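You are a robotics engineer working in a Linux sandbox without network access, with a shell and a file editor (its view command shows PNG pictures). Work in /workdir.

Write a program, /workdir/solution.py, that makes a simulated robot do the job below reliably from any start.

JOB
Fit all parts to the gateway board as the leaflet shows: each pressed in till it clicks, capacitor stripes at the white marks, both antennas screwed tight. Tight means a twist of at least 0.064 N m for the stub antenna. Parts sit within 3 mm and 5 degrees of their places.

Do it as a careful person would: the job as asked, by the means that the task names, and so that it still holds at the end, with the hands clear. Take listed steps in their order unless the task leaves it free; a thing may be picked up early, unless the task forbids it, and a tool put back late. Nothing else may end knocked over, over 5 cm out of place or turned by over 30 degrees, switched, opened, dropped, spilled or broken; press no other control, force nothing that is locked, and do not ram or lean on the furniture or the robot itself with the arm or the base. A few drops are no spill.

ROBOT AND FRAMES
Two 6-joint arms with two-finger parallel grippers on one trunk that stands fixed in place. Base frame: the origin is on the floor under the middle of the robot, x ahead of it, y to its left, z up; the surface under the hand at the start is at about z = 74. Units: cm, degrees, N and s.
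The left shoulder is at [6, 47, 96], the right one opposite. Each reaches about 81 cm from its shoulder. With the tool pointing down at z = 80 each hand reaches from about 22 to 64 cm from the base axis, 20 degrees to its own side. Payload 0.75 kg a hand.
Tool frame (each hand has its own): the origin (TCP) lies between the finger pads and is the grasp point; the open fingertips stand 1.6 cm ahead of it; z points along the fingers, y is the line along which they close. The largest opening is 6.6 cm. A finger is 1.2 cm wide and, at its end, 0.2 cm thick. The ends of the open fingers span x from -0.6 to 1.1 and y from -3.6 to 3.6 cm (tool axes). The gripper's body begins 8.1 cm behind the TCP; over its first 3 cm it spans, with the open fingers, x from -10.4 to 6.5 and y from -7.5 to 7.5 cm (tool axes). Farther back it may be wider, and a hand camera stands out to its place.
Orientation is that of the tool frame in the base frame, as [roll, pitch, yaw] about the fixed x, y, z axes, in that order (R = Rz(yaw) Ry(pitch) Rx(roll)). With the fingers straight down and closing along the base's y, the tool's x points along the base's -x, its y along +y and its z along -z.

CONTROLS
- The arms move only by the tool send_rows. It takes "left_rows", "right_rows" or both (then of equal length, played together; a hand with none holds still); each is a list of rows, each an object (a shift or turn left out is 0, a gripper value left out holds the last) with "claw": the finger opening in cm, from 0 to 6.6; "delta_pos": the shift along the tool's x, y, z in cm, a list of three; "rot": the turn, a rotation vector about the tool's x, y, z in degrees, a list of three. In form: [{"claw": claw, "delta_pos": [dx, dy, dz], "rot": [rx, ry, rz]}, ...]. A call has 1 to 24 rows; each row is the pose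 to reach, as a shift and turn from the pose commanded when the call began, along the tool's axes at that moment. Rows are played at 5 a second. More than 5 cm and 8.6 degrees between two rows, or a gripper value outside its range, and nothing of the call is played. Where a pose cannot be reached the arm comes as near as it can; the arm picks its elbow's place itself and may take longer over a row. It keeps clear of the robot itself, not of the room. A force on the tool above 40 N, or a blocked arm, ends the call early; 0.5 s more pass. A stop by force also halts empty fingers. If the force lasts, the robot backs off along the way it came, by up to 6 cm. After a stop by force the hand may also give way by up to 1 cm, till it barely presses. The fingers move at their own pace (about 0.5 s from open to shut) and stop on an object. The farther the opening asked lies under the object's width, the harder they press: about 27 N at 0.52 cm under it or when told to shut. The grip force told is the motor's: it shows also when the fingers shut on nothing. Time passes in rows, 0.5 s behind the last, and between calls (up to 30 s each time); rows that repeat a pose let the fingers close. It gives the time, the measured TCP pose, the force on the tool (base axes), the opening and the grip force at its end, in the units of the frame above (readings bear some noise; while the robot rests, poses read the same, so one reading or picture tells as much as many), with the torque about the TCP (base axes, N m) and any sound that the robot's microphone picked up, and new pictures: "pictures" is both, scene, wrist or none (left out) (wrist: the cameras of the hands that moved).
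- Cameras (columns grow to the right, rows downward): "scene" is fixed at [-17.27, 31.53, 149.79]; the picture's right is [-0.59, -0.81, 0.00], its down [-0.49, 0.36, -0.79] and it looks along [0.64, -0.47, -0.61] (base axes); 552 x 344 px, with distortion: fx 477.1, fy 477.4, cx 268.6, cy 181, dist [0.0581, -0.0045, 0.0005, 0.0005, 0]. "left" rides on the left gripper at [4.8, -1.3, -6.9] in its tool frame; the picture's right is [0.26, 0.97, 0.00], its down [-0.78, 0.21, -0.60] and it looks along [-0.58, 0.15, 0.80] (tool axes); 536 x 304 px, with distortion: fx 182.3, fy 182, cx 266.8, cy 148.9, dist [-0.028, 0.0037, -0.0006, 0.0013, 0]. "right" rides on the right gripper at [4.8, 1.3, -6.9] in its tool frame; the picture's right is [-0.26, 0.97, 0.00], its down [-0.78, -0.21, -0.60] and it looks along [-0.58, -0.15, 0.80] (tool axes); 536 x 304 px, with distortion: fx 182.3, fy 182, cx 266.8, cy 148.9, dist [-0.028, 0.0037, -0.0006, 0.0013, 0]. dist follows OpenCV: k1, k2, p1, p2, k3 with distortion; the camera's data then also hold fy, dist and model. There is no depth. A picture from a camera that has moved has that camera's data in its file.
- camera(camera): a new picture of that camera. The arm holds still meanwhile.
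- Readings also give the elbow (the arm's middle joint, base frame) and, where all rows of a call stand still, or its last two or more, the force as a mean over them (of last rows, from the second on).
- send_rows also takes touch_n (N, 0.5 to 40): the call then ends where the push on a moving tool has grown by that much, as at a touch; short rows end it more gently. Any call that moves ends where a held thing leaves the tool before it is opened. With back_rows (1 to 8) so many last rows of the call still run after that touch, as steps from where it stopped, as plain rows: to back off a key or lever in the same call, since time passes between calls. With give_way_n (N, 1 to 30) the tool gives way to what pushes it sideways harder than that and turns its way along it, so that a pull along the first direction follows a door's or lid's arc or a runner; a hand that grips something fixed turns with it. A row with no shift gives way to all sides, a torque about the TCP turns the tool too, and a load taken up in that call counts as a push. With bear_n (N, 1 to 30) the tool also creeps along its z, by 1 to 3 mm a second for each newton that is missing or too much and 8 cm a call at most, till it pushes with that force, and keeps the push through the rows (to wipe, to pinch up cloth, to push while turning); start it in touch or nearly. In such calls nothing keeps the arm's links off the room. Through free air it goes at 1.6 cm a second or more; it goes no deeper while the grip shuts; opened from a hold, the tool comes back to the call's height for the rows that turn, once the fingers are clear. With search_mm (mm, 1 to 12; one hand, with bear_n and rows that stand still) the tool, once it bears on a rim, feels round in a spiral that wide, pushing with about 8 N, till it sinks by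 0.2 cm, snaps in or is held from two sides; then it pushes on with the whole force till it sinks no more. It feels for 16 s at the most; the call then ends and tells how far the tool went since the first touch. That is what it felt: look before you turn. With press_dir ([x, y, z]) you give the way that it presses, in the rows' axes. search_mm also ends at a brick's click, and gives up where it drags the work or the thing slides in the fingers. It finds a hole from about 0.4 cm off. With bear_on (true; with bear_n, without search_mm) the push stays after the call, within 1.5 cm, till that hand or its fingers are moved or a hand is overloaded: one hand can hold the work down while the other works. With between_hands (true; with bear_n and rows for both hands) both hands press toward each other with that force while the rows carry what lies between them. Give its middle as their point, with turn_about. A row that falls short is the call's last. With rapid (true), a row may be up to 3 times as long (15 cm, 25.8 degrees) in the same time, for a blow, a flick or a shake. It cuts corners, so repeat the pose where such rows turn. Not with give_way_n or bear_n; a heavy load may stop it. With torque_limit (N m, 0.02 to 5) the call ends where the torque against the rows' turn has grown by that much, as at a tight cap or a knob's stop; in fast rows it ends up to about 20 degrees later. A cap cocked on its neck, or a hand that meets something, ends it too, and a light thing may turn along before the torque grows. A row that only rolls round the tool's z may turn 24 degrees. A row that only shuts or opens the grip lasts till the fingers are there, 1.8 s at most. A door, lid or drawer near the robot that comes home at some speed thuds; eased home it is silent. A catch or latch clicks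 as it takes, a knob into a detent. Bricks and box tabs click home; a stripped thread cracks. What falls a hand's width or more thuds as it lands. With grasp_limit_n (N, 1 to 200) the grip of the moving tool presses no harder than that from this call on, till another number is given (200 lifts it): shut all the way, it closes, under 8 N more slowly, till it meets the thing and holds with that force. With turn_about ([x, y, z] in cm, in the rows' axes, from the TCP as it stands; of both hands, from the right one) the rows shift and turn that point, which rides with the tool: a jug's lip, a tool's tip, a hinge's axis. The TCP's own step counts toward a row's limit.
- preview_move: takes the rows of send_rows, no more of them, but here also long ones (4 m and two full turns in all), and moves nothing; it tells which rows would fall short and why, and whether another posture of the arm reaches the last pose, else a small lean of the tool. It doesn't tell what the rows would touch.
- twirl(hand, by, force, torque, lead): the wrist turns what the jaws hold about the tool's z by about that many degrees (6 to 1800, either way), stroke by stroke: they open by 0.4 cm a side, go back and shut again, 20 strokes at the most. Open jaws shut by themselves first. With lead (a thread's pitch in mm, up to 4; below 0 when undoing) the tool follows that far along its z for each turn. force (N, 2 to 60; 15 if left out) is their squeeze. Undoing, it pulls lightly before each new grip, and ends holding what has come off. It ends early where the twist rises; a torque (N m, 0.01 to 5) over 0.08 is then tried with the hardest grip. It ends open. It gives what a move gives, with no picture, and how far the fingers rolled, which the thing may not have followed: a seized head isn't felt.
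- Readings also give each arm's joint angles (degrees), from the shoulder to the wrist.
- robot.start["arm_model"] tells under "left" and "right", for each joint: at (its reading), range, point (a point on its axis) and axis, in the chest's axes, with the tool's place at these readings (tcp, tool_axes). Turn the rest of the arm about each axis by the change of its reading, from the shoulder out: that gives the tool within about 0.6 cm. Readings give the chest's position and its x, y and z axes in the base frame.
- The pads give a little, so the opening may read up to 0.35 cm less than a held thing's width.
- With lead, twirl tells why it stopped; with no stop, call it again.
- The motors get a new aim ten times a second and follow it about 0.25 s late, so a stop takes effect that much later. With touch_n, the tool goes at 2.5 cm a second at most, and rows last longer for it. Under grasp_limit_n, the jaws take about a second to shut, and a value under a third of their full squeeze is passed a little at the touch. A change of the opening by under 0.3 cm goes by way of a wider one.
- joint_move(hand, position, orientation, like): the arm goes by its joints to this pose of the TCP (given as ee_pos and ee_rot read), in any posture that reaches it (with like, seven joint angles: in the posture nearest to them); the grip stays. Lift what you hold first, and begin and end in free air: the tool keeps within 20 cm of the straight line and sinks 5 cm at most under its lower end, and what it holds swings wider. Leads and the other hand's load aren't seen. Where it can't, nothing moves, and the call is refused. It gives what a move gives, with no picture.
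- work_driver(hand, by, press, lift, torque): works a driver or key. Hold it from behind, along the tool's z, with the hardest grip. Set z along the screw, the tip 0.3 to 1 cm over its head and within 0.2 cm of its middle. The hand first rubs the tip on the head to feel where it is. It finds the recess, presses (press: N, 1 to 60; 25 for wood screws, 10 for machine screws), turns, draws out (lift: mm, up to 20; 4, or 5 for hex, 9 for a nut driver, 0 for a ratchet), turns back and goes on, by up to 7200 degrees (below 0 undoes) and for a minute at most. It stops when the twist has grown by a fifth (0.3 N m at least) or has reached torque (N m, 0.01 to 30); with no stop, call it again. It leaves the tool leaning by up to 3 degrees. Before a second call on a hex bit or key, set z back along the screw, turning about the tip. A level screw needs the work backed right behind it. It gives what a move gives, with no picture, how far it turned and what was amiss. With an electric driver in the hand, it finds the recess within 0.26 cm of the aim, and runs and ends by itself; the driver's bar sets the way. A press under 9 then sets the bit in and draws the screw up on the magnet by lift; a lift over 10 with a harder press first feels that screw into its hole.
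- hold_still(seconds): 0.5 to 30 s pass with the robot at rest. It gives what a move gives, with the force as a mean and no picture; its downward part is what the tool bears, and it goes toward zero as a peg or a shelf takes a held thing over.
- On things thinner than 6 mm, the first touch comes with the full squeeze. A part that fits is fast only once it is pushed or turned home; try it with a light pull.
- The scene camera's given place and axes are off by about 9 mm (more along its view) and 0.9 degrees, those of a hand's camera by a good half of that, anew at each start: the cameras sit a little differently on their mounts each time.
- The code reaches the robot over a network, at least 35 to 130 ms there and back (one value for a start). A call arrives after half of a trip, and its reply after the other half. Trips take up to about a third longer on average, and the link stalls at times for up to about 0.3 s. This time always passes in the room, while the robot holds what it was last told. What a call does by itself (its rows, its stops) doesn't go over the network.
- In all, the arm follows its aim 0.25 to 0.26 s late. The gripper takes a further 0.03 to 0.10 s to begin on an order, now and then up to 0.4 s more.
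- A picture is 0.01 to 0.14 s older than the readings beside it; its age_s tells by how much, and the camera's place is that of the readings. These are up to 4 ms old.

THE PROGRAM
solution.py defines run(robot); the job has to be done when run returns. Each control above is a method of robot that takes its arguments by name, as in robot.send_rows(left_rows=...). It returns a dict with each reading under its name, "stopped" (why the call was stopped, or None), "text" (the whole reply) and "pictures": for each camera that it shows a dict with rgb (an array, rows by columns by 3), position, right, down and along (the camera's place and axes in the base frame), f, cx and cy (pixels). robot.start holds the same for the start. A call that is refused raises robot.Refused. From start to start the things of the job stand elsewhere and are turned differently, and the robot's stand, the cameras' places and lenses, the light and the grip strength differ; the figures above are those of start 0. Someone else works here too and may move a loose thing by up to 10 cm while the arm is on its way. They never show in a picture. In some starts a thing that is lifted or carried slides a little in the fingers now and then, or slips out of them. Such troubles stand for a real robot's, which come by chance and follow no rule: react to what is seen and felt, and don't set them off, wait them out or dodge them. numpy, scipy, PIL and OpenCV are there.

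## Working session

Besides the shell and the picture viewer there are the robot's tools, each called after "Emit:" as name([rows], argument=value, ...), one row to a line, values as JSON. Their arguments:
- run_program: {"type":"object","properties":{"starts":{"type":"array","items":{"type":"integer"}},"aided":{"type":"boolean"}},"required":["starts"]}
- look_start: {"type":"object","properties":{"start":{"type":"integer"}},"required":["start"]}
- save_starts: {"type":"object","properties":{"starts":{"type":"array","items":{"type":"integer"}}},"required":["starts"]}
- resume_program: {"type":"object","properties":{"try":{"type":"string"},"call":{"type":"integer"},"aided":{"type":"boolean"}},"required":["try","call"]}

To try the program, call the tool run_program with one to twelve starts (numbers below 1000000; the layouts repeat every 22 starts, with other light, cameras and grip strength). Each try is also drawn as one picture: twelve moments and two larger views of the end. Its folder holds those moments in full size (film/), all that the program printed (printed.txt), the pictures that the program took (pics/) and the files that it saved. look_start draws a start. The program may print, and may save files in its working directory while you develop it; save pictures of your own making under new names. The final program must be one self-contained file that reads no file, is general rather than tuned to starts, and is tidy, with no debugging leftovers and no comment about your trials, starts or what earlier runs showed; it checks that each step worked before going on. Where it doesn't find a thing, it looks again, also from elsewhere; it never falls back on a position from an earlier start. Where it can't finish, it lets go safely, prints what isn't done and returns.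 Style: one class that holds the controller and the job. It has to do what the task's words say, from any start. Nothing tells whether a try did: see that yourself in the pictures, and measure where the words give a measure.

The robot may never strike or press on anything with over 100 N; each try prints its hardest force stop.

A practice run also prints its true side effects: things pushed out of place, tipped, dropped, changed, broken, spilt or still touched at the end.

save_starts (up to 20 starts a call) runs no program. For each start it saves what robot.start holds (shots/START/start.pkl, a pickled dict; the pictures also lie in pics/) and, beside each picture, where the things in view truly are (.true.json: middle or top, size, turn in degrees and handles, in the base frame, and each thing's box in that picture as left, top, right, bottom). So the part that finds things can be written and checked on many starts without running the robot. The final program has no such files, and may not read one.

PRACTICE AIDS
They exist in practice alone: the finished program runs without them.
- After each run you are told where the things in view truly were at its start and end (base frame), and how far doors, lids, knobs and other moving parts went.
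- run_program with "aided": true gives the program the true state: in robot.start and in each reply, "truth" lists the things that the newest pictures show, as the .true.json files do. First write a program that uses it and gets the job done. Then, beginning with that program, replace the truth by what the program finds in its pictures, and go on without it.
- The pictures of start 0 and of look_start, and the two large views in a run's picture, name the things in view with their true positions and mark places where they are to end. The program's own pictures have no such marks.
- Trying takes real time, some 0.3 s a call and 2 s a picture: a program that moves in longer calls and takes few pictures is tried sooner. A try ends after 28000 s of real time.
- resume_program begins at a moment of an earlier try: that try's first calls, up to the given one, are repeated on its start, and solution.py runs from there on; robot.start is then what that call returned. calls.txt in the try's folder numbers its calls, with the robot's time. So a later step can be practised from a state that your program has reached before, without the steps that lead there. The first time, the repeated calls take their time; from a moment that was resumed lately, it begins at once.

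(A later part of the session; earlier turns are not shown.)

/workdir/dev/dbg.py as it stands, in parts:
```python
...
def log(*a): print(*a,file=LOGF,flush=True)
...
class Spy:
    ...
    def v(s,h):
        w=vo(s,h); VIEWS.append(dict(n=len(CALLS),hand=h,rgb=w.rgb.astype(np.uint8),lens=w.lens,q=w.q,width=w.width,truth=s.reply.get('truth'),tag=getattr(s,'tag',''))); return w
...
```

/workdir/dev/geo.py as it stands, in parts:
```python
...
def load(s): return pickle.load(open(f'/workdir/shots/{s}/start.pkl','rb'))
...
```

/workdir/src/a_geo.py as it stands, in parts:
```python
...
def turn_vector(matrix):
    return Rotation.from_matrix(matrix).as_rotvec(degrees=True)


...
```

```bash
cd /workdir; for f in lib dbg x1 x2 phys0 cal0 t7 t5b; do echo "#### $f"; cat dev/$f.py; done; ls runs runs/007* shots | head -80
```

```text
#### lib
import os,glob; os.environ['OPENBLAS_NUM_THREADS']='1'
exec(''.join(open(f).read() for f in sorted(glob.glob('/workdir/src/[a-y]_*.py'))))
import pickle,json,time
np.set_printoptions(precision=3,suppress=True,linewidth=170)
def show(ims,cols,name='a'):
    H=max(i.shape[0] for i in ims);W=max(i.shape[1] for i in ims)
    ims=[cv2.copyMakeBorder(np.ascontiguousarray(i),0,H-i.shape[0],0,W-i.shape[1],0) for i in ims]
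    while len(ims)%cols: ims.append(ims[0]*0)
    cv2.imwrite(f'/workdir/v/{name}.png',np.vstack([np.hstack(ims[i:i+cols]) for i in range(0,len(ims),cols)])[...,::-1])
def big(rgb,s): return cv2.resize(np.clip(rgb,0,255).astype(np.uint8),None,fx=s,fy=s,interpolation=cv2.INTER_CUBIC)
def dots(im,uv,s,c=(255,0,0),r=1,o=(0,0)):
    for u in np.reshape(uv,(-1,2)): cv2.circle(im,tuple((((u-o+.5)*s-.5)*16).round().astype(int).tolist()),int(r*16),c,-1,cv2.LINE_AA,4)
def wire(im,lens,T,body,s,c=(255,0,0),o=(0,0),vis=True):
    eye=inverse(T)[:3,3]; f=body.planes[:,:3]@eye+body.planes[:,3]>0
    for (a,b),sd in zip(body.lines,body.sides):
        if vis and not f[sd].any(): continue
        if f[sd].all() and body.planes[sd[0],:3]@body.planes[sd[1],:3]>.9: continue
        P=apply(T,np.linspace(a,b,12)); P=P[(P[:,2]>.5)&(np.abs(P[:,:2]).max(1)<2.5*P[:,2])]
        if len(P)>1: cv2.polylines(im,[(((project(lens,P)-o+.5)*s-.5)*16).round().astype(np.int32)],False,c,1,cv2.LINE_AA,4)
def load(run):
    L=pickle.load(open(f'/workdir/runs/{run}/log.pkl','rb')); V=[]; masks={}
    for d in L['views']:
        a=L['arms'][d['hand']]; v=Record(**d); v.rgb=v.rgb.astype(np.float32)
        v.tool=shifted(forward(v.hand,v.q+a['offsets']),a['shift']); v.camera=v.tool@a['mount']; k=(v.hand,round(v.width,1))
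        if k not in masks: masks[k]=finger_distance(v.lens,v.rgb.shape,a['mount'],k[1])
        v.finger_distance=masks[k]; V.append(v)
    return L,V
def orthos(V,z,x0,x1,y0,y1,res,frame=np.eye(4)):
    X,Y=np.meshgrid(np.arange(x1,x0,-1/res),np.arange(y1,y0,-1/res),indexing='ij'); P=apply(frame,np.stack([X,Y,X*0+z],-1)); best=X*0; out=np.zeros(X.shape+(3,))
    for v in V:
        l=apply(inverse(v.camera),P); uv=project(v.lens,l); d=P-v.camera[:3,3]; w=np.abs(d[...,2])/np.linalg.norm(d,axis=-1)**3*in_picture(v.rgb,uv,1)*(l[...,2]>1)*(sample(v.finger_distance,uv)>1)
        m=w>best; out[m]=sample(v.rgb,uv)[m]; best[m]=w[m]
    return out.clip(0,255).astype(np.uint8)
#### dbg
# ---- development harness
import pickle,time,sys,traceback
np.set_printoptions(precision=2,suppress=True,linewidth=200)
LOGF=open('log.txt','w'); VIEWS=[]; CALLS=[]; T0=time.time()
def log(*a): print(*a,file=LOGF,flush=True)
def extra(text): return ' | '.join(l for l in text.split('\n') if not l.startswith(('left_','right_','chest','clock','left joints','right joints','truth')))[:300]
class Spy:
    def __init__(s,r): s._r=r; s.start=r.start; s.Refused=r.Refused; s.n=0; s.truth=r.start.get('truth')
    def __getattr__(s,name):
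        f=getattr(s._r,name)
        def g(**k):
            r=f(**k); s.n+=1
            if r.get('truth'): s.truth=r['truth']
            CALLS.append((name,k,{a:b for a,b in r.items() if a!='pictures'}))
            return r
        return g
def hook(A):
    take=A.take; vo=A.view_of
    def t(s,r):
        take(s,r)
        if CALLS:
            n,k,_=CALLS[-1]; h=k.get('hand') or ('left' if 'left_rows' in k else 'right'); a=s.arms[h]; T=s.tool(h)
            if s.station is not None: T=inverse(s.station)@T
            o={x:y for x,y in k.items() if x not in('hand','left_rows','right_rows','position','orientation','like')}
            log(f"  #{len(CALLS)} t{r['clock']} {n[:4]}{len(k.get(h+'_rows',''))} {h[0]}",T[:3,3],'z',T[:3,2],'F',a.force.round(0),'w',a.width,r[h+'_finger_force'],o or '',extra(r['text']))
        return r
    def v(s,h):
        w=vo(s,h); VIEWS.append(dict(n=len(CALLS),hand=h,rgb=w.rgb.astype(np.uint8),lens=w.lens,q=w.q,width=w.width,truth=s.reply.get('truth'),tag=getattr(s,'tag',''))); return w
    A.take=t; A.view_of=v
hook(GatewayAssembler)
def dump(s):
    pickle.dump(dict(views=VIEWS,calls=CALLS,station=s.station,arms={h:{k:v for k,v in vars(a).items() if k not in('masks','held')} for h,a in s.arms.items()},extra=getattr(s,'extra',None)),open('log.pkl','wb'))
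    log('real',time.time()-T0,'cpu',time.process_time())
#### x1
def tilted(yaw,lean,toward=None): return about(EZ,yaw)@about(EY,-lean)@DOWN
def goto(s,h,p,R):
    q=postures(h,pose(p,R)); room=joint_room(q)-0.05*np.abs(q[:,3]); i=room.argmax()
    if joint_room(q[i])<0: log('skip',h,p); return False
    s.swing(h,q[i]-s.arms[h].offsets); return True
def calib(s):
    V=[]
    goto(s,'right',[27,-62,97],DOWN)
    for p,l in (([27,14,97],0),([40,16,97],0),([52,18,97],5),([60,24,97],18)):
        goto(s,'left',p,tilted(0,l)); V.append(s.look('left'))
    goto(s,'left',[25,45,100],DOWN)
    for p,l in (([27,-62,97],0),([40,-62,97],0),([53,-62,97],0),([62,-62,97],15),([60,-26,97],18),([52,-26,97],0),([40,-26,97],0),([27,-26,97],0)):
        goto(s,'right',p,tilted(0,l)); V.append(s.look('right'))
    for v in V:
        if len(s.arms[v.hand].mount_fits)<2: log('mount',v.hand,bool(s.learn_mount(v)))
    pts=[]
    for v in V:
        s.place_view(v); g=(greenness(v.rgb)>.7)&(v.finger_distance>2); vv,uu=np.nonzero(g[::2,::2])
        if not len(vv): continue
        r=sight_lines(v.lens,np.c_[uu,vv]*2)@v.camera[:3,:3].T; r=r[r[:,2]<-.4]; pts.append(v.camera[:3,3]+r*((76.8-v.camera[2,3])/r[:,2:]))
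    P=np.concatenate(pts); H=np.histogram2d(P[:,0],P[:,1],[np.arange(20,90),np.arange(-90,50)])[0]>0
    m=cv2.boxFilter(H.astype(np.float32),-1,(29,17)); i,j=np.unravel_index(cv2.GaussianBlur(m,(0,0),1).argmax(),m.shape)
    s.station=pose([20.5+i,-89.5+j,76.8]); log('guess',s.station[:3,3],m.max())
    c=s.station[:3,3].copy(); first=True
    def aimed(h,yaw,lean,target,dist):
        R=tilted(yaw,lean); d=R@unit(np.array([-.25,-.1,1])); return np.array(target)-d*dist-R@s.arms[h].mount[:3,3],R
    for yaw,lean,t,d in ((0,5,(0,0),26),(0,25,(0,0),20),(0,0,(-4,-5),16),(0,35,(0,5),15),(90,10,(0,-4),16),(-80,0,(0,-4),16),(180,-40,(0,-3),14),(90,-35,(0,0),14),(-80,-35,(0,-4),14),(70,35,(0,0),15)):
        if not goto(s,'right',*aimed('right',yaw,lean,apply(s.station,[*t,0]),d)): continue
        v=s.look('right'); ok=s.learn_board(v,(1.5,1.5,.7,2,2,3) if first else (.3,.3,.3,.7,.7,.7)); first=first and not ok
        log('board',ok,s.station[:3,3],turn_vector(s.station[:3,:3]),s.arms['right'].offsets,s.arms['right'].shift,difference(s.arms['right'].mount,MOUNT['right']),s.misfit[-6:])
    log('misfit',s.misfit[35:].reshape(-1,6))
    return V
def run(robot):
    s=GatewayAssembler(Spy(robot))
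    try:
        V=calib(s)
        goto(s,'right',[27,-62,97],DOWN)
        first=True
        for yaw,lean,t,d in ((-60,35,(0,5),30),(-70,35,(0,8),24),(-30,25,(0,8),22),(-100,30,(0,10),20),(110,-40,(0,10),16),(-70,10,(0,10),16)):
            R=tilted(yaw,lean); p=apply(s.station,[*t,0])-R@unit(np.array([-.25,.1,1]))*d-R@s.arms['left'].mount[:3,3]
            if not goto(s,'left',p,R): continue
            v=s.look('left'); ok=s.learn_board(v,(.7,.7,.7,2,2,3) if first else (.3,.3,.3,.7,.7,.7)); first=first and not ok
            log('lboard',ok,s.station[:3,3],s.arms['left'].offsets,s.arms['left'].shift,difference(s.arms['left'].mount,MOUNT['left']))
        log('misfit',s.misfit[35:].reshape(-1,6)); log(s.arms['right'].lag)
    except Exception: log(traceback.format_exc())
    dump(s)
#### x2
def standing(s,name,near,sock,width,tipz,height,closing_yaw,seatyaw,mode):
    h='right'; s.tag=name; log('=====',name)
    near=np.array(near,float)
    for i in range(2):
        t=tr(s,name,near); near=np.array(t['centre']); yaw=(t['yaw']+closing_yaw+90)%180-90
        R=tilted(yaw,0); G=pose(np.r_[near[:2],t['foot_top_z'][0]+tipz]-R@[.35,0,1.55],R)
        goto(s,h,shifted(G,9*EZ)); s.look(h,min(6.6,width+2)); 
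        if np.linalg.norm(np.array(tr(s,name,near)['centre'])-near)<.2: break
    s.glide(h,shifted(G,2.5*EZ)); s.settle(h,shifted(G,2.5*EZ)); s.glide(h,G,1.0,pictures='wrist'); s.view_of(h); log('err',difference(s.tool(h),G)); inhand(s,h,name)
    s.look(h,max(0,width-1.0)); inhand(s,h,name)
    s.glide(h,shifted(G,4*EZ),1.0,pictures='wrist'); s.view_of(h); t=inhand(s,h,name)
    held=inverse(s.tool(h))@pose(t['centre'],about(EZ,yaw)); held[1,3]=0
    (x,y),_,top=SOCKETS[sock]; S=s.station@pose([x,y,top+height/2],about(EZ,seatyaw))@inverse(held)
    goto(s,h,shifted(S,5*EZ)); s.look(h); inhand(s,h,name)
    s.glide(h,shifted(S,1.0*EZ),1.5); s.settle(h,shifted(S,1.0*EZ)); s.glide(h,shifted(S,.2*EZ),.4); s.settle(h,shifted(S,.2*EZ),.07); s.look(h); inhand(s,h,name); log('err',difference(s.tool(h),S))
    c=s.arms[h].command
    for d in np.arange(.3,2.5,.3):
        r=s.send(h,[shifted(c,-d*EZ)]); log('   depth',round(d,1),difference(s.tool(h),S))
        if r['stopped'] or 'click' in r['text']: break
    s.look(h); inhand(s,h,name)
    if 'click' not in r['text']:
        s.arms[h].command=s.arms[h].command if not r['stopped'] else s.arms[h].reading
        r=s.grip(h,None,bear_n=25,search_mm=4); log(difference(s.tool(h),S)); s.arms[h].command=s.arms[h].reading; s.look(h); inhand(s,h,name)
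    s.glide(h,s.tool(h),free=False); s.grip(h,width+.6); s.glide(h,shifted(s.tool(h),6*EZ),1.5,pictures='wrist'); s.view_of(h); inhand(s,h,name)
def run(robot):
    s=GatewayAssembler(Spy(robot)); preset(s,CAL)
    try:
        goto(s,'left',pose([25,45,100],DOWN))
        standing(s,'small shield can',[39.7,-47.1],'SH2',2.7,.35,1.2,0,0,0)
        standing(s,'heat sink',[27.8,-9.3],'U2',2.6,.7,2.0,0,90,0)
        standing(s,'five-way terminal plug',[46.3,-75.4],'J3',1.4,1.3,2.5,0,90,0)
        standing(s,'plug-in relay',[33.6,-20.5],'K2',2.4,2.0,3.4,0,90,0)
    except Exception: log(traceback.format_exc())
    dump(s)
#### phys0
def tilted(yaw,lean): return about(EZ,yaw)@about(EY,-lean)@DOWN
def goto(s,h,T):
    q=s.posture(h,T)
    if q is None: log('skip',h,T[:3,3]); return False
    s.travel(h,q); return True
def preset(s,d):
    s.station=np.array(d['station'])
    for h in HANDS:
        for k in ('offsets','shift','mount','lag'): setattr(s.arms[h],k,np.array(d[h][k]))
def tr(s,name,near):
    c=[t for t in s.robot.truth if t['name']==name]; t=min(c,key=lambda t:np.linalg.norm(np.array(t['centre'][:2])-near[:2])); return t
def tpose(t): return pose(t['centre'],about(EZ,t['yaw']))
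def inhand(s,h,name):
    T=s.tool(h); t=tr(s,name,T[:3,3]); log('TRUTH',name,'in tool',apply(inverse(T),t['centre']),'in board',apply(inverse(s.station),t['centre']),'yaw',t['yaw'],'tilt',t['tilt']); return t
#### cal0
CAL= {'station': [[0.999926425969995, 0.01213023688440861, 0.0, 52.57557325826611], [-0.012130236884408611, 0.999926425969995, 0.0, -26.112002823808556], [0.0, 0.0, 1.0, 76.8322558809204], [0.0, 0.0, 0.0, 1.0]], 'left': {'offsets': [4.114346563216626e-21, 4.6040445397285545e-21, 2.2313348313908404e-22, -6.359891578920304e-22, -1.976342248034872e-20, 1.3560009616317036e-21], 'shift': [-2.9391566042736177e-22, 2.322173520326202e-23, -2.325489315836661e-23], 'mount': [[0.2628850117902968, -0.7744114697197985, -0.5754809694007588, 4.442654857847242], [0.9648102410521391, 0.20746555326295837, 0.16155260124865783, -0.908542934297515], [-0.005715709660997624, -0.5976996902924713, 0.8016997011895134, -7.311142009466867], [0.0, 0.0, 0.0, 1.0]], 'lag': [[0.039434302553131524, 0.0, -0.09269449109342229], [-0.22303455818412082, 1.2322302185289153, -0.7051807798709426], [0.04128769525795457, 0.6366253709601364, -0.6727238517468066], [0.01795686827485099, 0.06097857988049778, -0.24166525050555226], [0.07562116352966126, -0.12212018251254095, -0.1960278872154782], [-0.15916045193031286, 0.0, -0.2794896476048362]]}, 'right': {'offsets': [7.125070156104884e-05, -0.2579409580358875, 0.23695660330425056, -3.1488054777494425, 2.014245664744735, -4.4645006805426215], 'shift': [4.798045847298991e-07, 6.5325351836129494e-06, -0.05098692842902561], 'mount': [[-0.26099752712790975, -0.7702413457914098, -0.5819008163480732, 4.8311176558203615], [0.9653267570937373, -0.20515285888553017, -0.1614204340533829, 1.514007013516853], [0.004954076301880112, -0.6038547621113306, 0.7970789693646819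, -7.190846248285031], [0.0, 0.0, 0.0, 1.0]], 'lag': [[0.01625923110067379, 0.0, -0.16646334455302572], [-0.1691929400672244, 1.379352525649932, -0.6572953672519091], [0.01728889134055434, 0.5518444912257751, -0.5667497702513536], [-0.028576768450313615, 0.1623957881578278, -0.2691691997010018], [0.0584527882157187, 0.01912409225032294, -0.15170466334061614], [0.031391990570001686, 0.0, -0.29153425401794447]]}}
#### t7
from lib import *
import sys
exec(open('../src/m_class.py').read())
L=pickle.load(open(f'../runs/{sys.argv[1]}/log.pkl','rb'))
s=GatewayAssembler.__new__(GatewayAssembler); s.station=L['station']; s.arms={h:Record(**a) for h,a in L['arms'].items()}
s.arms['left'].board_fits=[]
if len(sys.argv)>2: s.arms['right'].board_fits=s.arms['right'].board_fits[:int(sys.argv[2])]
s.calibrate(); a=s.arms['right']; print(s.station[:3,3],turn_vector(s.station[:3,:3]),a.offsets,a.shift,file=sys.stderr)
print('CAL=',{'station':s.station.tolist(),**{h:{k:getattr(a,k).tolist() for k in('offsets','shift','mount','lag')} for h,a in s.arms.items()}})
print(len(FINGER_SKIN),len(BODY_SKIN),len(CAMERA_SKIN),file=sys.stderr)
#### t5b
from lib import *
E,X=pickle.load(open('fing.pkl','rb'))
sets=[]
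def qof(r,h):
    T=pose(r[h+'_ee_pos'],Rotation.from_euler('xyz',r[h+'_ee_rot'],degrees=True).as_matrix()); return joints_near(h,T,np.delete(r[h+'_joint angles'],2)*JOINT_SIGN[h]-JOINT_ZERO)
for s in (0,12,13):
    L=pickle.load(open(f'../runs/006_start{s}/log.pkl','rb')); a=L['arms']['right']; Q=np.array([qof(c[2],'right') for c in L['calls']]); rows=[]
    for f in a['board_fits']:
        i=np.abs(Q-f.q).sum(1).argmin()
        if L['calls'][i-1][2]['stopped']: continue
        rows.append((f.q,f.camera,f.weight,np.sign(Q[i]-Q[i-2])))
    sets.append((s,rows,a['mount_fits'][0].camera,L['station']))
def fit(names,show=False):
    tot=[]
    def feats(q,d):
        lv=lag_terms(q,d)[:,1]; F=[]
        for n in names:
            k,j=n[0],int(n[1]); v=np.zeros(6); v[j]={'g':lv[j],'b':d[j],'s':np.tanh(lv[j]*20),'l':q[j]/57.3,'c':np.cos(np.radians(q[j])),'n':np.sin(np.radians(q[j]))}[k]; F.append(v)
        return np.array(F).reshape(-1,6)
    out=[]
    for s,rows,m,st in sets:
        q,C,W,d=map(np.array,zip(*rows)); F=np.array([feats(a,b) for a,b in zip(q,d)])
        def res(x):
            S=nudged(st,[*x[:3],*(x[-2:] if TILT else (0,0)),x[3]]); M=nudged(m,x[10:16]); cam=inverse(S)@forward('right',q+x[4:10]+np.einsum('nkj,k->nj',F,x[16:16+len(names)]))@M
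            miss=np.c_[cam[:,:3,3]-C[:,:3,3],turn_vector(cam[:,:3,:3]@np.swapaxes(C[:,:3,:3],1,2))]
            return np.r_[(W@miss[...,None]).ravel(),x[4:10]/[.3,1,1,4,4,4],x[10:16]/[.1,.1,.1,.2,.2,.2],x[16:]/1.]
        r=least_squares(res,np.zeros(18+len(names))); tot.append(np.sqrt(np.mean(r.fun[:6*len(q)]**2))); out.append(r.x[16:])
        if show: print(s,(st[:3,3]+r.x[:3]),r.x[3:])
    print(names,np.array(tot)); 
    if names: print(np.array(out).T)
np.set_printoptions(precision=2)
TILT=0;fit([],True);TILT=1;fit([],True);fit(['g1','g2','g3','g4'])
runs:
002_start1
003_start1
003_start6
003_start8
004_start1
004_start4
004_start6
004_start8
005_start12
005_start6
005_start8
006_start0
006_start12
006_start13
007_start0

runs/007_start0:
calls.txt
film.png
log.pkl
log.txt
printed.txt
solution.py

shots:
0
1
10
11
12
13
14
15
16
17
18
19
2
3
4
5
6
7
8
9
```

```bash
cd /workdir; ls -la v | head -70; ls shots/0 shots/0/pics; python -c "
import json
t=json.load(open('shots/0/pics/000_scene.true.json'))
print(type(t));
for x in (t if isinstance(t,list) else t.get('things',t)): print(x)
" | cut -c1-260 | head -40
```

```text
total 16292
drwxr-xr-x  2 agent agent    4096 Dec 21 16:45 .
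drwxr-xr-x 10 agent agent    4096 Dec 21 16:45 ..
-rw-r--r--  1 agent agent 1331437 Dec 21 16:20 a.png
-rw-r--r--  1 agent agent 1634083 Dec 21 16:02 b.png
-rw-r--r--  1 agent agent 2664515 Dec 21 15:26 m0.png
-rw-r--r--  1 agent agent 2635537 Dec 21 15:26 m1.png
-rw-r--r--  1 agent agent 2769727 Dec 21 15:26 m2.png
-rw-r--r--  1 agent agent 2774228 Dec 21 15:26 m3.png
-rw-r--r--  1 agent agent 2848935 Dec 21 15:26 m4.png
shots/0:
pics
start.pkl

shots/0/pics:
000_left.json
000_left.png
000_left.true.json
000_right.json
000_right.png
000_right.true.json
000_scene.json
000_scene.png
000_scene.true.json
<class 'dict'>
{'name': 'medium shield can', 'centre': [53.1, 21.1, 74.9], 'size': [3.7, 2.9, 1.2], 'yaw': 135.0, 'tilt': 9, 'foot_top_z': [74.0, 75.9], 'box': [88, 270, 111, 290]}
{'name': 'small shield can', 'centre': [39.7, -47.1, 74.6], 'size': [2.7, 2.7, 1.2], 'yaw': 29.0, 'tilt': 0, 'foot_top_z': [74.0, 75.2], 'box': [379, 185, 393, 197]}
{'name': 'long shield can', 'centre': [44.9, 11.1, 75.0], 'size': [4.9, 2.5, 1.2], 'yaw': -87.0, 'tilt': 18, 'foot_top_z': [74.0, 76.0], 'box': [150, 271, 178, 295]}
{'name': 'heat sink', 'centre': [61.7, -70.5, 75.4], 'size': [4.4, 2.6, 2.0], 'yaw': -7.0, 'tilt': 16, 'foot_top_z': [74.0, 76.8], 'box': [378, 118, 393, 129]}
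{'name': 'heat sink', 'centre': [27.8, -9.3, 75.0], 'size': [4.4, 2.6, 2.0], 'yaw': -2.0, 'tilt': 0, 'foot_top_z': [74.0, 76.0], 'box': [285, 280, 310, 304]}
{'name': 'blade fuse', 'centre': [55.2, -55.4, 74.7], 'size': [0.6, 1.9, 1.9], 'yaw': -122.0, 'tilt': 87, 'foot_top_z': [74.4, 75.1], 'box': [362, 148, 369, 153]}
{'name': 'blade fuse', 'centre': [57.4, -8.4, 74.6], 'size': [0.6, 1.9, 1.9], 'yaw': -84.0, 'tilt': 86, 'foot_top_z': [73.9, 75.4]}
{'name': 'three-way terminal plug', 'centre': [66.3, -35.7, 75.2], 'size': [2.3, 1.4, 2.5], 'yaw': 34.0, 'tilt': 0, 'foot_top_z': [74.0, 76.5], 'box': [280, 149, 290, 160]}
{'name': 'four-way terminal plug', 'centre': [68.8, -16.6, 75.2], 'size': [3.0, 1.4, 2.5], 'yaw': -12.0, 'tilt': 0, 'foot_top_z': [74.0, 76.5]}
{'name': 'five-way terminal plug', 'centre': [46.3, -75.4, 75.2], 'size': [3.8, 1.4, 2.5], 'yaw': 38.0, 'tilt': 0, 'foot_top_z': [74.0, 76.5], 'box': [431, 135, 447, 146]}
{'name': 'plug-in relay', 'centre': [34.9, 0.2, 75.7], 'size': [1.6, 2.4, 3.4], 'yaw': 88.0, 'tilt': 0, 'foot_top_z': [74.0, 77.4], 'box': [231, 277, 243, 296]}
{'name': 'plug-in relay', 'centre': [29.4, -61.6, 75.7], 'size': [1.6, 2.4, 3.4], 'yaw': 65.0, 'tilt': 0, 'foot_top_z': [74.0, 77.4], 'box': [453, 179, 466, 195]}
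{'name': 'plug-in relay', 'centre': [33.6, -20.5, 75.7], 'size': [1.6, 2.4, 3.4], 'yaw': 96.0, 'tilt': 0, 'foot_top_z': [74.0, 77.4], 'box': [316, 237, 328, 255]}
{'name': 'capacitor', 'centre': [66.4, -48.9, 75.1], 'size': [2.2, 2.2, 3.6], 'yaw': -135.0, 'tilt': 90, 'foot_top_z': [73.7, 76.4], 'box': [317, 133, 326, 145]}
{'name': 'capacitor', 'centre': [33.8, -40.4, 75.1], 'size': [2.2, 2.2, 3.6], 'yaw': -65.0, 'tilt': 90, 'foot_top_z': [73.8, 76.4], 'box': [376, 206, 392, 219]}
{'name': 'radio card', 'centre': [65.9, -59.2, 74.8], 'size': [3.4, 1.2, 3.5], 'yaw': 134.0, 'tilt': 85, 'foot_top_z': [73.9, 75.7], 'box': [348, 126, 355, 135]}
```

View /workdir/runs/007_start0/film.png

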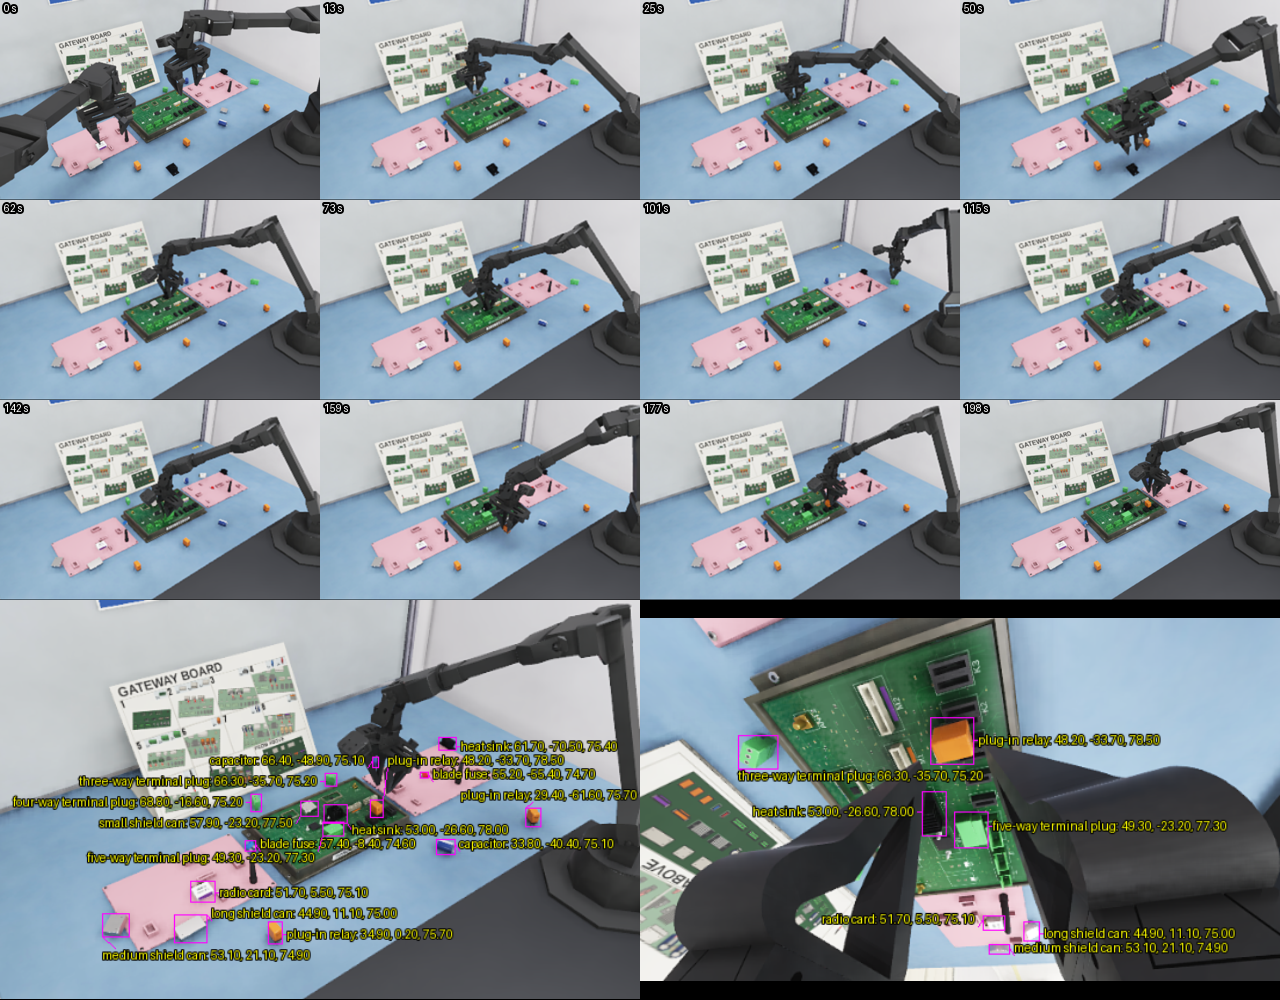

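```bash
cd /workdir; cat > dev/tt.py <<'E'
import json,glob,numpy as np
def truth(s):
    T={}
    for f in glob.glob(f'/workdir/shots/{s}/pics/*.true.json'):
        t=json.load(open(f)); 
        for x in t['things']: T[(x['name'],tuple(x['centre']))]=x
    return list(T.values())
if __name__=='__main__':
    print(json.load(open('/workdir/shots/0/pics/000_scene.true.json')).keys())
    for s in range(20):
        T=truth(s)
        print(s,len(T),[(t['name'][:4],t['centre'],t['yaw'],t['tilt']) for t in T if 'ant' in t['name']],[(t['tilt'],t['centre'][2],t['foot_top_z']) for t in T if 'capa' in t['name']])
    print({t['name']:t['size'] for s in range(20) for t in truth(s)})
E
python dev/tt.py
```

```text
dict_keys(['time_s', 'things'])
0 16 [] [(90, 75.1, [73.7, 76.4]), (90, 75.1, [73.8, 76.4])]
1 16 [] [(15, 76.2, [74.2, 78.2]), (90, 75.1, [73.9, 76.3])]
2 16 [] [(90, 75.6, [74.4, 76.8]), (90, 75.6, [74.2, 76.9])]
3 16 [] [(90, 75.1, [73.6, 76.6]), (95, 75.7, [74.2, 77.2])]
4 16 [] [(0, 76.5, [74.7, 78.2]), (90, 75.1, [73.7, 76.4])]
5 16 [] [(90, 75.1, [73.6, 76.6]), (11, 76.2, [74.3, 78.2])]
6 16 [] [(90, 75.1, [73.6, 76.7]), (90, 75.1, [73.7, 76.5])]
7 16 [] [(90, 75.6, [74.2, 77.1]), (90, 75.1, [73.7, 76.4])]
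8 16 [] [(90, 75.1, [73.7, 76.4]), (11, 76.2, [74.3, 78.2])]
9 16 [] [(90, 75.1, [73.5, 76.6]), (90, 75.1, [73.6, 76.6])]
10 16 [] [(0, 76.4, [74.6, 78.1]), (90, 75.1, [73.6, 76.6])]
11 16 [] [(90, 75.1, [73.5, 76.6]), (90, 75.1, [73.7, 76.4])]
12 16 [] [(90, 75.6, [74.2, 77.1]), (90, 75.6, [74.2, 76.9])]
13 16 [] [(107, 75.5, [73.8, 77.3]), (65, 75.4, [73.5, 77.4])]
14 16 [] [(47, 76.1, [73.9, 78.3]), (90, 75.6, [74.1, 77.1])]
15 16 [] [(90, 75.1, [73.7, 76.5]), (90, 75.1, [73.9, 76.4])]
16 16 [] [(90, 75.1, [73.7, 76.5]), (90, 75.1, [73.9, 76.3])]
17 16 [] [(90, 75.6, [74.0, 77.1]), (90, 75.1, [73.6, 76.6])]
18 16 [] [(90, 75.6, [74.2, 77.0]), (90, 75.1, [73.6, 76.7])]
19 16 [] [(90, 75.1, [73.7, 76.5]), (90, 75.1, [73.6, 76.6])]
{'medium shield can': [3.7, 2.9, 1.2], 'small shield can': [2.7, 2.7, 1.2], 'long shield can': [4.9, 2.5, 1.2], 'heat sink': [4.4, 2.6, 2.0], 'blade fuse': [0.6, 1.9, 1.9], 'three-way terminal plug': [2.3, 1.4, 2.5], 'four-way terminal plug': [3.0, 1.4, 2.5], 'five-way terminal plug': [3.8, 1.4, 2.5], 'plug-in relay': [1.6, 2.4, 3.4], 'capacitor': [2.2, 2.2, 3.6], 'radio card': [3.4, 1.2, 3.5]}
```

```bash
cd /workdir/dev; cat > t9.py <<'E'
from lib import *
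for r in ('006_start0','006_start12','007_start0'):
    L=pickle.load(open(f'../runs/{r}/log.pkl','rb'))
    print(r,{t['name'] for v in L['views'] for t in (v['truth'] or [])}, max(len(v['truth'] or []) for v in L['views']), turn_vector(L['station'][:3,:3]))
print([t for v in L['views'] for t in (v['truth'] or [])][5])
print(L['calls'][10][2].keys()); print(L['calls'][10][2]['text'])
E
python t9.py; cat t8.py; cat ../runs/007_start0/printed.txt | tail -40 | cut -c1-200
```

```text
006_start0 {'long shield can', 'plug-in relay', 'five-way terminal plug', 'medium shield can', 'small shield can', 'capacitor', 'blade fuse', 'stub antenna', 'heat sink', 'three-way terminal plug', 'radio card', 'four-way terminal plug'} 16 [ 0.     0.    -0.454]
006_start12 {'long shield can', 'plug-in relay', 'five-way terminal plug', 'medium shield can', 'small shield can', 'capacitor', 'blade fuse', 'heat sink', 'three-way terminal plug', 'radio card', 'four-way terminal plug'} 16 [ 0.     0.    -0.201]
007_start0 {'long shield can', 'plug-in relay', 'five-way terminal plug', 'medium shield can', 'small shield can', 'capacitor', 'blade fuse', 'stub antenna', 'heat sink', 'three-way terminal plug', 'radio card', 'four-way terminal plug'} 16 [ 0.     0.    -0.695]
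{'name': 'blade fuse', 'centre': [55.2, -55.4, 74.7], 'size': [0.6, 1.9, 1.9], 'yaw': -122.0, 'tilt': 87, 'foot_top_z': [74.4, 75.1]}
dict_keys(['stopped', 'text', 'clock', 'left_ee_pos', 'left_ee_rot', 'left_wrist_force', 'left_ft_torque', 'left_grip_width', 'left_finger_force', 'left_joint angles', 'left_elbow', 'right_ee_pos', 'right_ee_rot', 'right_wrist_force', 'right_ft_torque', 'right_grip_width', 'right_finger_force', 'right_joint angles', 'right_elbow', "right joints allow a turn about the tool's z of", 'chest position', 'chest axes', 'truth'])
clock: 15.4
left_ee_pos: [24.93, 44.95, 100.04]
left_ee_rot: [-179.9, 0.3, 179.7]
left_wrist_force: [2.7, -0.9, 1.8]
left_ft_torque: [0.01, 0.03, 0.12]
left_grip_width: 6.59
left_finger_force: 0.1
left_joint angles: [6.1, -31.7, 0.0, 130.6, 0.1, 80.8, 5.7]
left_elbow: [-4.79, 48.26, 124.7]
right_ee_pos: [59.17, -23.94, 80.22]
right_ee_rot: [176.6, 0.7, 174.0]
right_wrist_force: [0.2, 1.2, 3.4]
right_ft_torque: [-0.09, 0.08, -0.11]
right_grip_width: 2.58
right_finger_force: 23.8
right_joint angles: [22.5, 55.9, 0.0, 49.1, 2.8, 72.8, 27.7]
right_elbow: [31.99, -36.37, 107.79]
right joints allow a turn about the tool's z of: [140.0, -200.0]
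chest position: [0.0, 0.0, 96.01]
chest axes: [[1.0, 0.0, 0.0], [0.0, 1.0, 0.0], [0.0, 0.0, 1.0]]
from lib import *
def qof(r,h):
    T=pose(r[h+'_ee_pos'],Rotation.from_euler('xyz',r[h+'_ee_rot'],degrees=True).as_matrix()); return joints_near(h,T,np.delete(r[h+'_joint angles'],2)*JOINT_SIGN[h]-JOINT_ZERO)
def jac(h,q):
    T=forward(h,q); return np.array([np.r_[d[:3]/100,np.radians(d[3:])]/np.radians(.01) for d in (difference(forward(h,q+.01*e),T) for e in np.eye(6))]).T
for run,lim in (('007_start0',999),('006_start12',40),('006_start13',999)):
    L=pickle.load(open(f'../runs/{run}/log.pkl','rb')); cmd=None; rows=[]
    for n,k,r in L['calls'][:lim]:
        if n=='joint_move' and k['hand']=='right': cmd=pose(k['position'],Rotation.from_euler('xyz',k['orientation'],degrees=True).as_matrix())
        elif 'right_rows' in k:
            if cmd is None: continue
            w=k['right_rows'][-1]; cmd=cmd@pose(w['delta_pos'],turn(w['rot']))
            if 'bear_n' in k: cmd=None
        else: continue
        if cmd is None or r['stopped']: continue
        q=qof(r,'right'); c=joints_near('right',cmd,q); tau=jac('right',q).T@np.r_[r['right_wrist_force'],r['right_ft_torque']]
        rows.append((q-c,jac('right',q),lag_terms(q,q*0)[:,1],np.r_[r['right_wrist_force'],r['right_ft_torque']]))
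    e,J,lv,W=map(np.array,zip(*rows)); print(run,len(e))
    for name,P in (('full',np.linalg.pinv(J.transpose(0,2,1))[:,:3]),('pos',np.linalg.pinv(J[:,:3].transpose(0,2,1))),('pos3',np.concatenate([np.linalg.pinv(J[:,:3,:3].transpose(0,2,1)),np.zeros((len(e),3,3))],2))):
        A=np.concatenate([P*np.radians(e)[:,None],P[:,:,1:3]*lv[:,None,1:3]],2).reshape(-1,8); x=np.linalg.lstsq(A,W[:,:3].ravel(),rcond=None)[0]; print(name,x.round(1),(W[:,:3].ravel()-A@x).reshape(-1,3).std(0),W[:,:3].std(0))
```

```bash
cd /workdir/dev; cat > t9.py <<'E'
from lib import *
for r in ('006_start0','007_start0'):
    L=pickle.load(open(f'../runs/{r}/log.pkl','rb'))
    print({str(t) for v in L['views'] for t in (v['truth'] or []) if 'ant' in t['name']})
E
python t9.py; cut -c1-170 ../runs/007_start0/log.txt | sed -n 30,75p
```

```text
{"{'name': 'stub antenna', 'centre': [48.5, -3.7, 77.4], 'size': [1.4, 1.4, 5.8], 'yaw': -90.0, 'tilt': 0, 'foot_top_z': [74.5, 80.3]}", "{'name': 'stub antenna', 'centre': [44.5, -3.1, 74.9], 'size': [1.4, 1.4, 5.8], 'yaw': -106.0, 'tilt': 101, 'foot_top_z': [73.5, 76.4]}"}
{"{'name': 'stub antenna', 'centre': [48.5, -3.7, 77.4], 'size': [1.4, 1.4, 5.8], 'yaw': -90.0, 'tilt': 0, 'foot_top_z': [74.5, 80.3]}"}
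  #19 t22.3 send1 r [6.34 0.89 2.11] z [ 0.02  0.   -1.  ] F [ 8.  4. 12.] w 2.58 23.4  
   depth 1.2 [ 0.12  0.09 -0.29  0.33 -0.61  0.07]
  #20 t23.1 send1 r [6.39 0.93 2.11] z [ 0.02  0.   -1.  ] F [ 9.  4. 13.] w 2.58 24.3  
   depth 1.5 [ 0.17  0.13 -0.29  0.4  -0.92  0.1 ]
  #21 t23.9 send1 r [6.45 0.96 2.1 ] z [ 0.02  0.   -1.  ] F [-4. -2. 16.] w 2.58 23.9  
   depth 1.8 [ 0.23  0.16 -0.31  0.49 -1.03  0.11]
  #22 t24.8 send1 r [6.55 0.96 2.08] z [ 0.03  0.01 -1.  ] F [-1.  0. 18.] w 2.58 23.4  
   depth 2.1 [ 0.33  0.16 -0.32  0.57 -1.33  0.13]
  #23 t25.6 send1 r [6.65 0.98 2.01] z [ 0.03  0.01 -1.  ] F [ 2.  1. 19.] w 2.6 24.1  
   depth 2.4 [ 0.43  0.18 -0.39  0.75 -1.55  0.05]
  #24 t26.4 send1 r [6.71 0.99 2.02] z [ 0.04  0.01 -1.  ] F [ 2.  1. 18.] w 2.6 24.2 {'pictures': 'wrist'} 
TRUTH small shield can in tool [1.35 1.07 1.21] in board [5.4  2.08 0.77] yaw 0.0 tilt 2
  #25 t43.2 send1 r [6.72 0.96 2.02] z [ 0.01 -0.01 -1.  ] F [-1. -1. 11.] w 2.6 23.5 {'bear_n': 25, 'search_mm': 4} the right tool went since the first touch: [0.01, -0.
[ 0.5   0.15 -0.38  0.   -0.56 -1.1 ]
  #26 t44.0 send1 r [6.76 1.   2.02] z [ 0.02 -0.01 -1.  ] F [-15.  -8.  11.] w 2.6 23.6 {'pictures': 'wrist'} 
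TRUTH small shield can in tool [1.41 1.16 1.12] in board [5.4  2.18 0.87] yaw -1.0 tilt 1
  #27 t44.9 send1 r [6.86 1.21 2.15] z [ 0.02 -0.   -1.  ] F [-17.  -8.   2.] w 2.6 23.7  
  #28 t45.9 send1 r [6.81 1.72 2.25] z [ 0.03  0.   -1.  ] F [-9. -4.  2.] w 3.28 0.0  
  #29 t47.5 send4 r [6.8  2.43 7.87] z [ 0.03  0.   -1.  ] F [ 9.  4. -6.] w 3.28 0.0 {'pictures': 'wrist'} 
TRUTH small shield can in tool [1.71 0.52 7.06] in board [5.29 2.98 0.77] yaw 0.0 tilt 11
===== heat sink
  #30 t49.5 join0 r [-24.66  16.47   8.37] z [-0.  0. -1.] F [ 7. 10. -3.] w 3.28 0.1  
  #31 t50.5 send1 r [-24.63  16.44   8.4 ] z [ 0.    0.01 -1.  ] F [ 7. 10. -3.] w 4.59 0.1 {'pictures': 'wrist'} 
  #32 t51.9 send3 r [-24.84  16.21   1.79] z [-0.  0. -1.] F [1. 2. 3.] w 4.59 0.0  
  #33 t52.7 send1 r [-24.85  16.13   1.7 ] z [-0. -0. -1.] F [-5. -8.  1.] w 4.59 0.0  
  #34 t53.5 send1 r [-24.71  16.3    1.84] z [-0. -0. -1.] F [-5. -9.  2.] w 4.59 0.0  
  #35 t54.3 send1 r [-24.6   16.39   1.89] z [ 0. -0. -1.] F [-6. -9.  3.] w 4.59 0.1  
  #36 t55.5 send3 r [-24.62  16.37  -0.82] z [-0.   -0.01 -1.  ] F [-4. -7.  4.] w 4.59 0.1 {'pictures': 'wrist'} 
err [ 0.   -0.13 -0.24 -0.29  0.07 -0.03]
TRUTH heat sink in tool [0.36 0.13 1.01] in board [-24.98  16.51  -1.83] yaw -2.0 tilt 0
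  #37 t56.6 send1 r [-24.67  16.5   -0.81] z [-0.  0. -1.] F [-4. -5.  3.] w 2.55 25.7 {'pictures': 'wrist'} 
TRUTH heat sink in tool [0.42 0.69 1.03] in board [-25.09  17.21  -1.83] yaw -1.0 tilt 0
  #38 t58.3 send5 r [-24.52  16.61   3.54] z [ 0.  0. -1.] F [-1. -2. -7.] w 2.55 25.4 {'pictures': 'wrist'} 
TRUTH heat sink in tool [0.39 0.79 0.97] in board [-24.89  17.41   2.57] yaw -1.0 tilt 1
  #39 t59.4 send2 r [-24.51  16.59   7.26] z [ 0.  0. -1.] F [-2. -1. -6.] w 2.55 25.7  
  #40 t61.9 join0 r [-0.03 -1.21  8.05] z [-0. -0. -1.] F [-12.  -6.  -0.] w 2.55 25.4  
  #41 t62.7 send1 r [-0.03 -1.19  8.05] z [-0.  0. -1.] F [-13.  -5.  -0.] w 2.55 25.3 {'pictures': 'wrist'} 
TRUTH heat sink in tool [-0.61 -0.37  0.98] in board [ 0.33 -0.58  7.07] yaw 90.0 tilt 1
  #42 t63.9 send3 r [ 0.02 -1.17  4.05] z [ 0.  0. -1.] F [2. 2. 3.] w 2.55 25.1  
  #43 t65.1 send3 r [-0.03 -1.25  3.18] z [ 0.  0. -1.] F [3. 1. 3.] w 2.55 25.0  
  #44 t65.9 send1 r [-0.05 -1.25  3.15] z [ 0.  0. -1.] F [2. 1. 3.] w 2.55 25.4 {'pictures': 'wrist'} 
TRUTH heat sink in tool [-0.66 -0.38  0.98] in board [ 0.33 -0.58  2.17] yaw 90.0 tilt 1
err [-0.05 -0.04  0.18 -0.04 -0.19  0.01]
  #45 t66.8 send1 r [-0.02 -1.24  2.83] z [ 0.  0. -1.] F [2. 1. 3.] w 2.55 25.7  
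   depth 0.3 [-0.02 -0.04 -0.14 -0.03 -0.19 -0.07]
  #46 t67.6 send1 r [ 0.03 -1.16  2.61] z [ 0.  0. -1.] F [1. 1. 5.] w 2.55 25.4  
```

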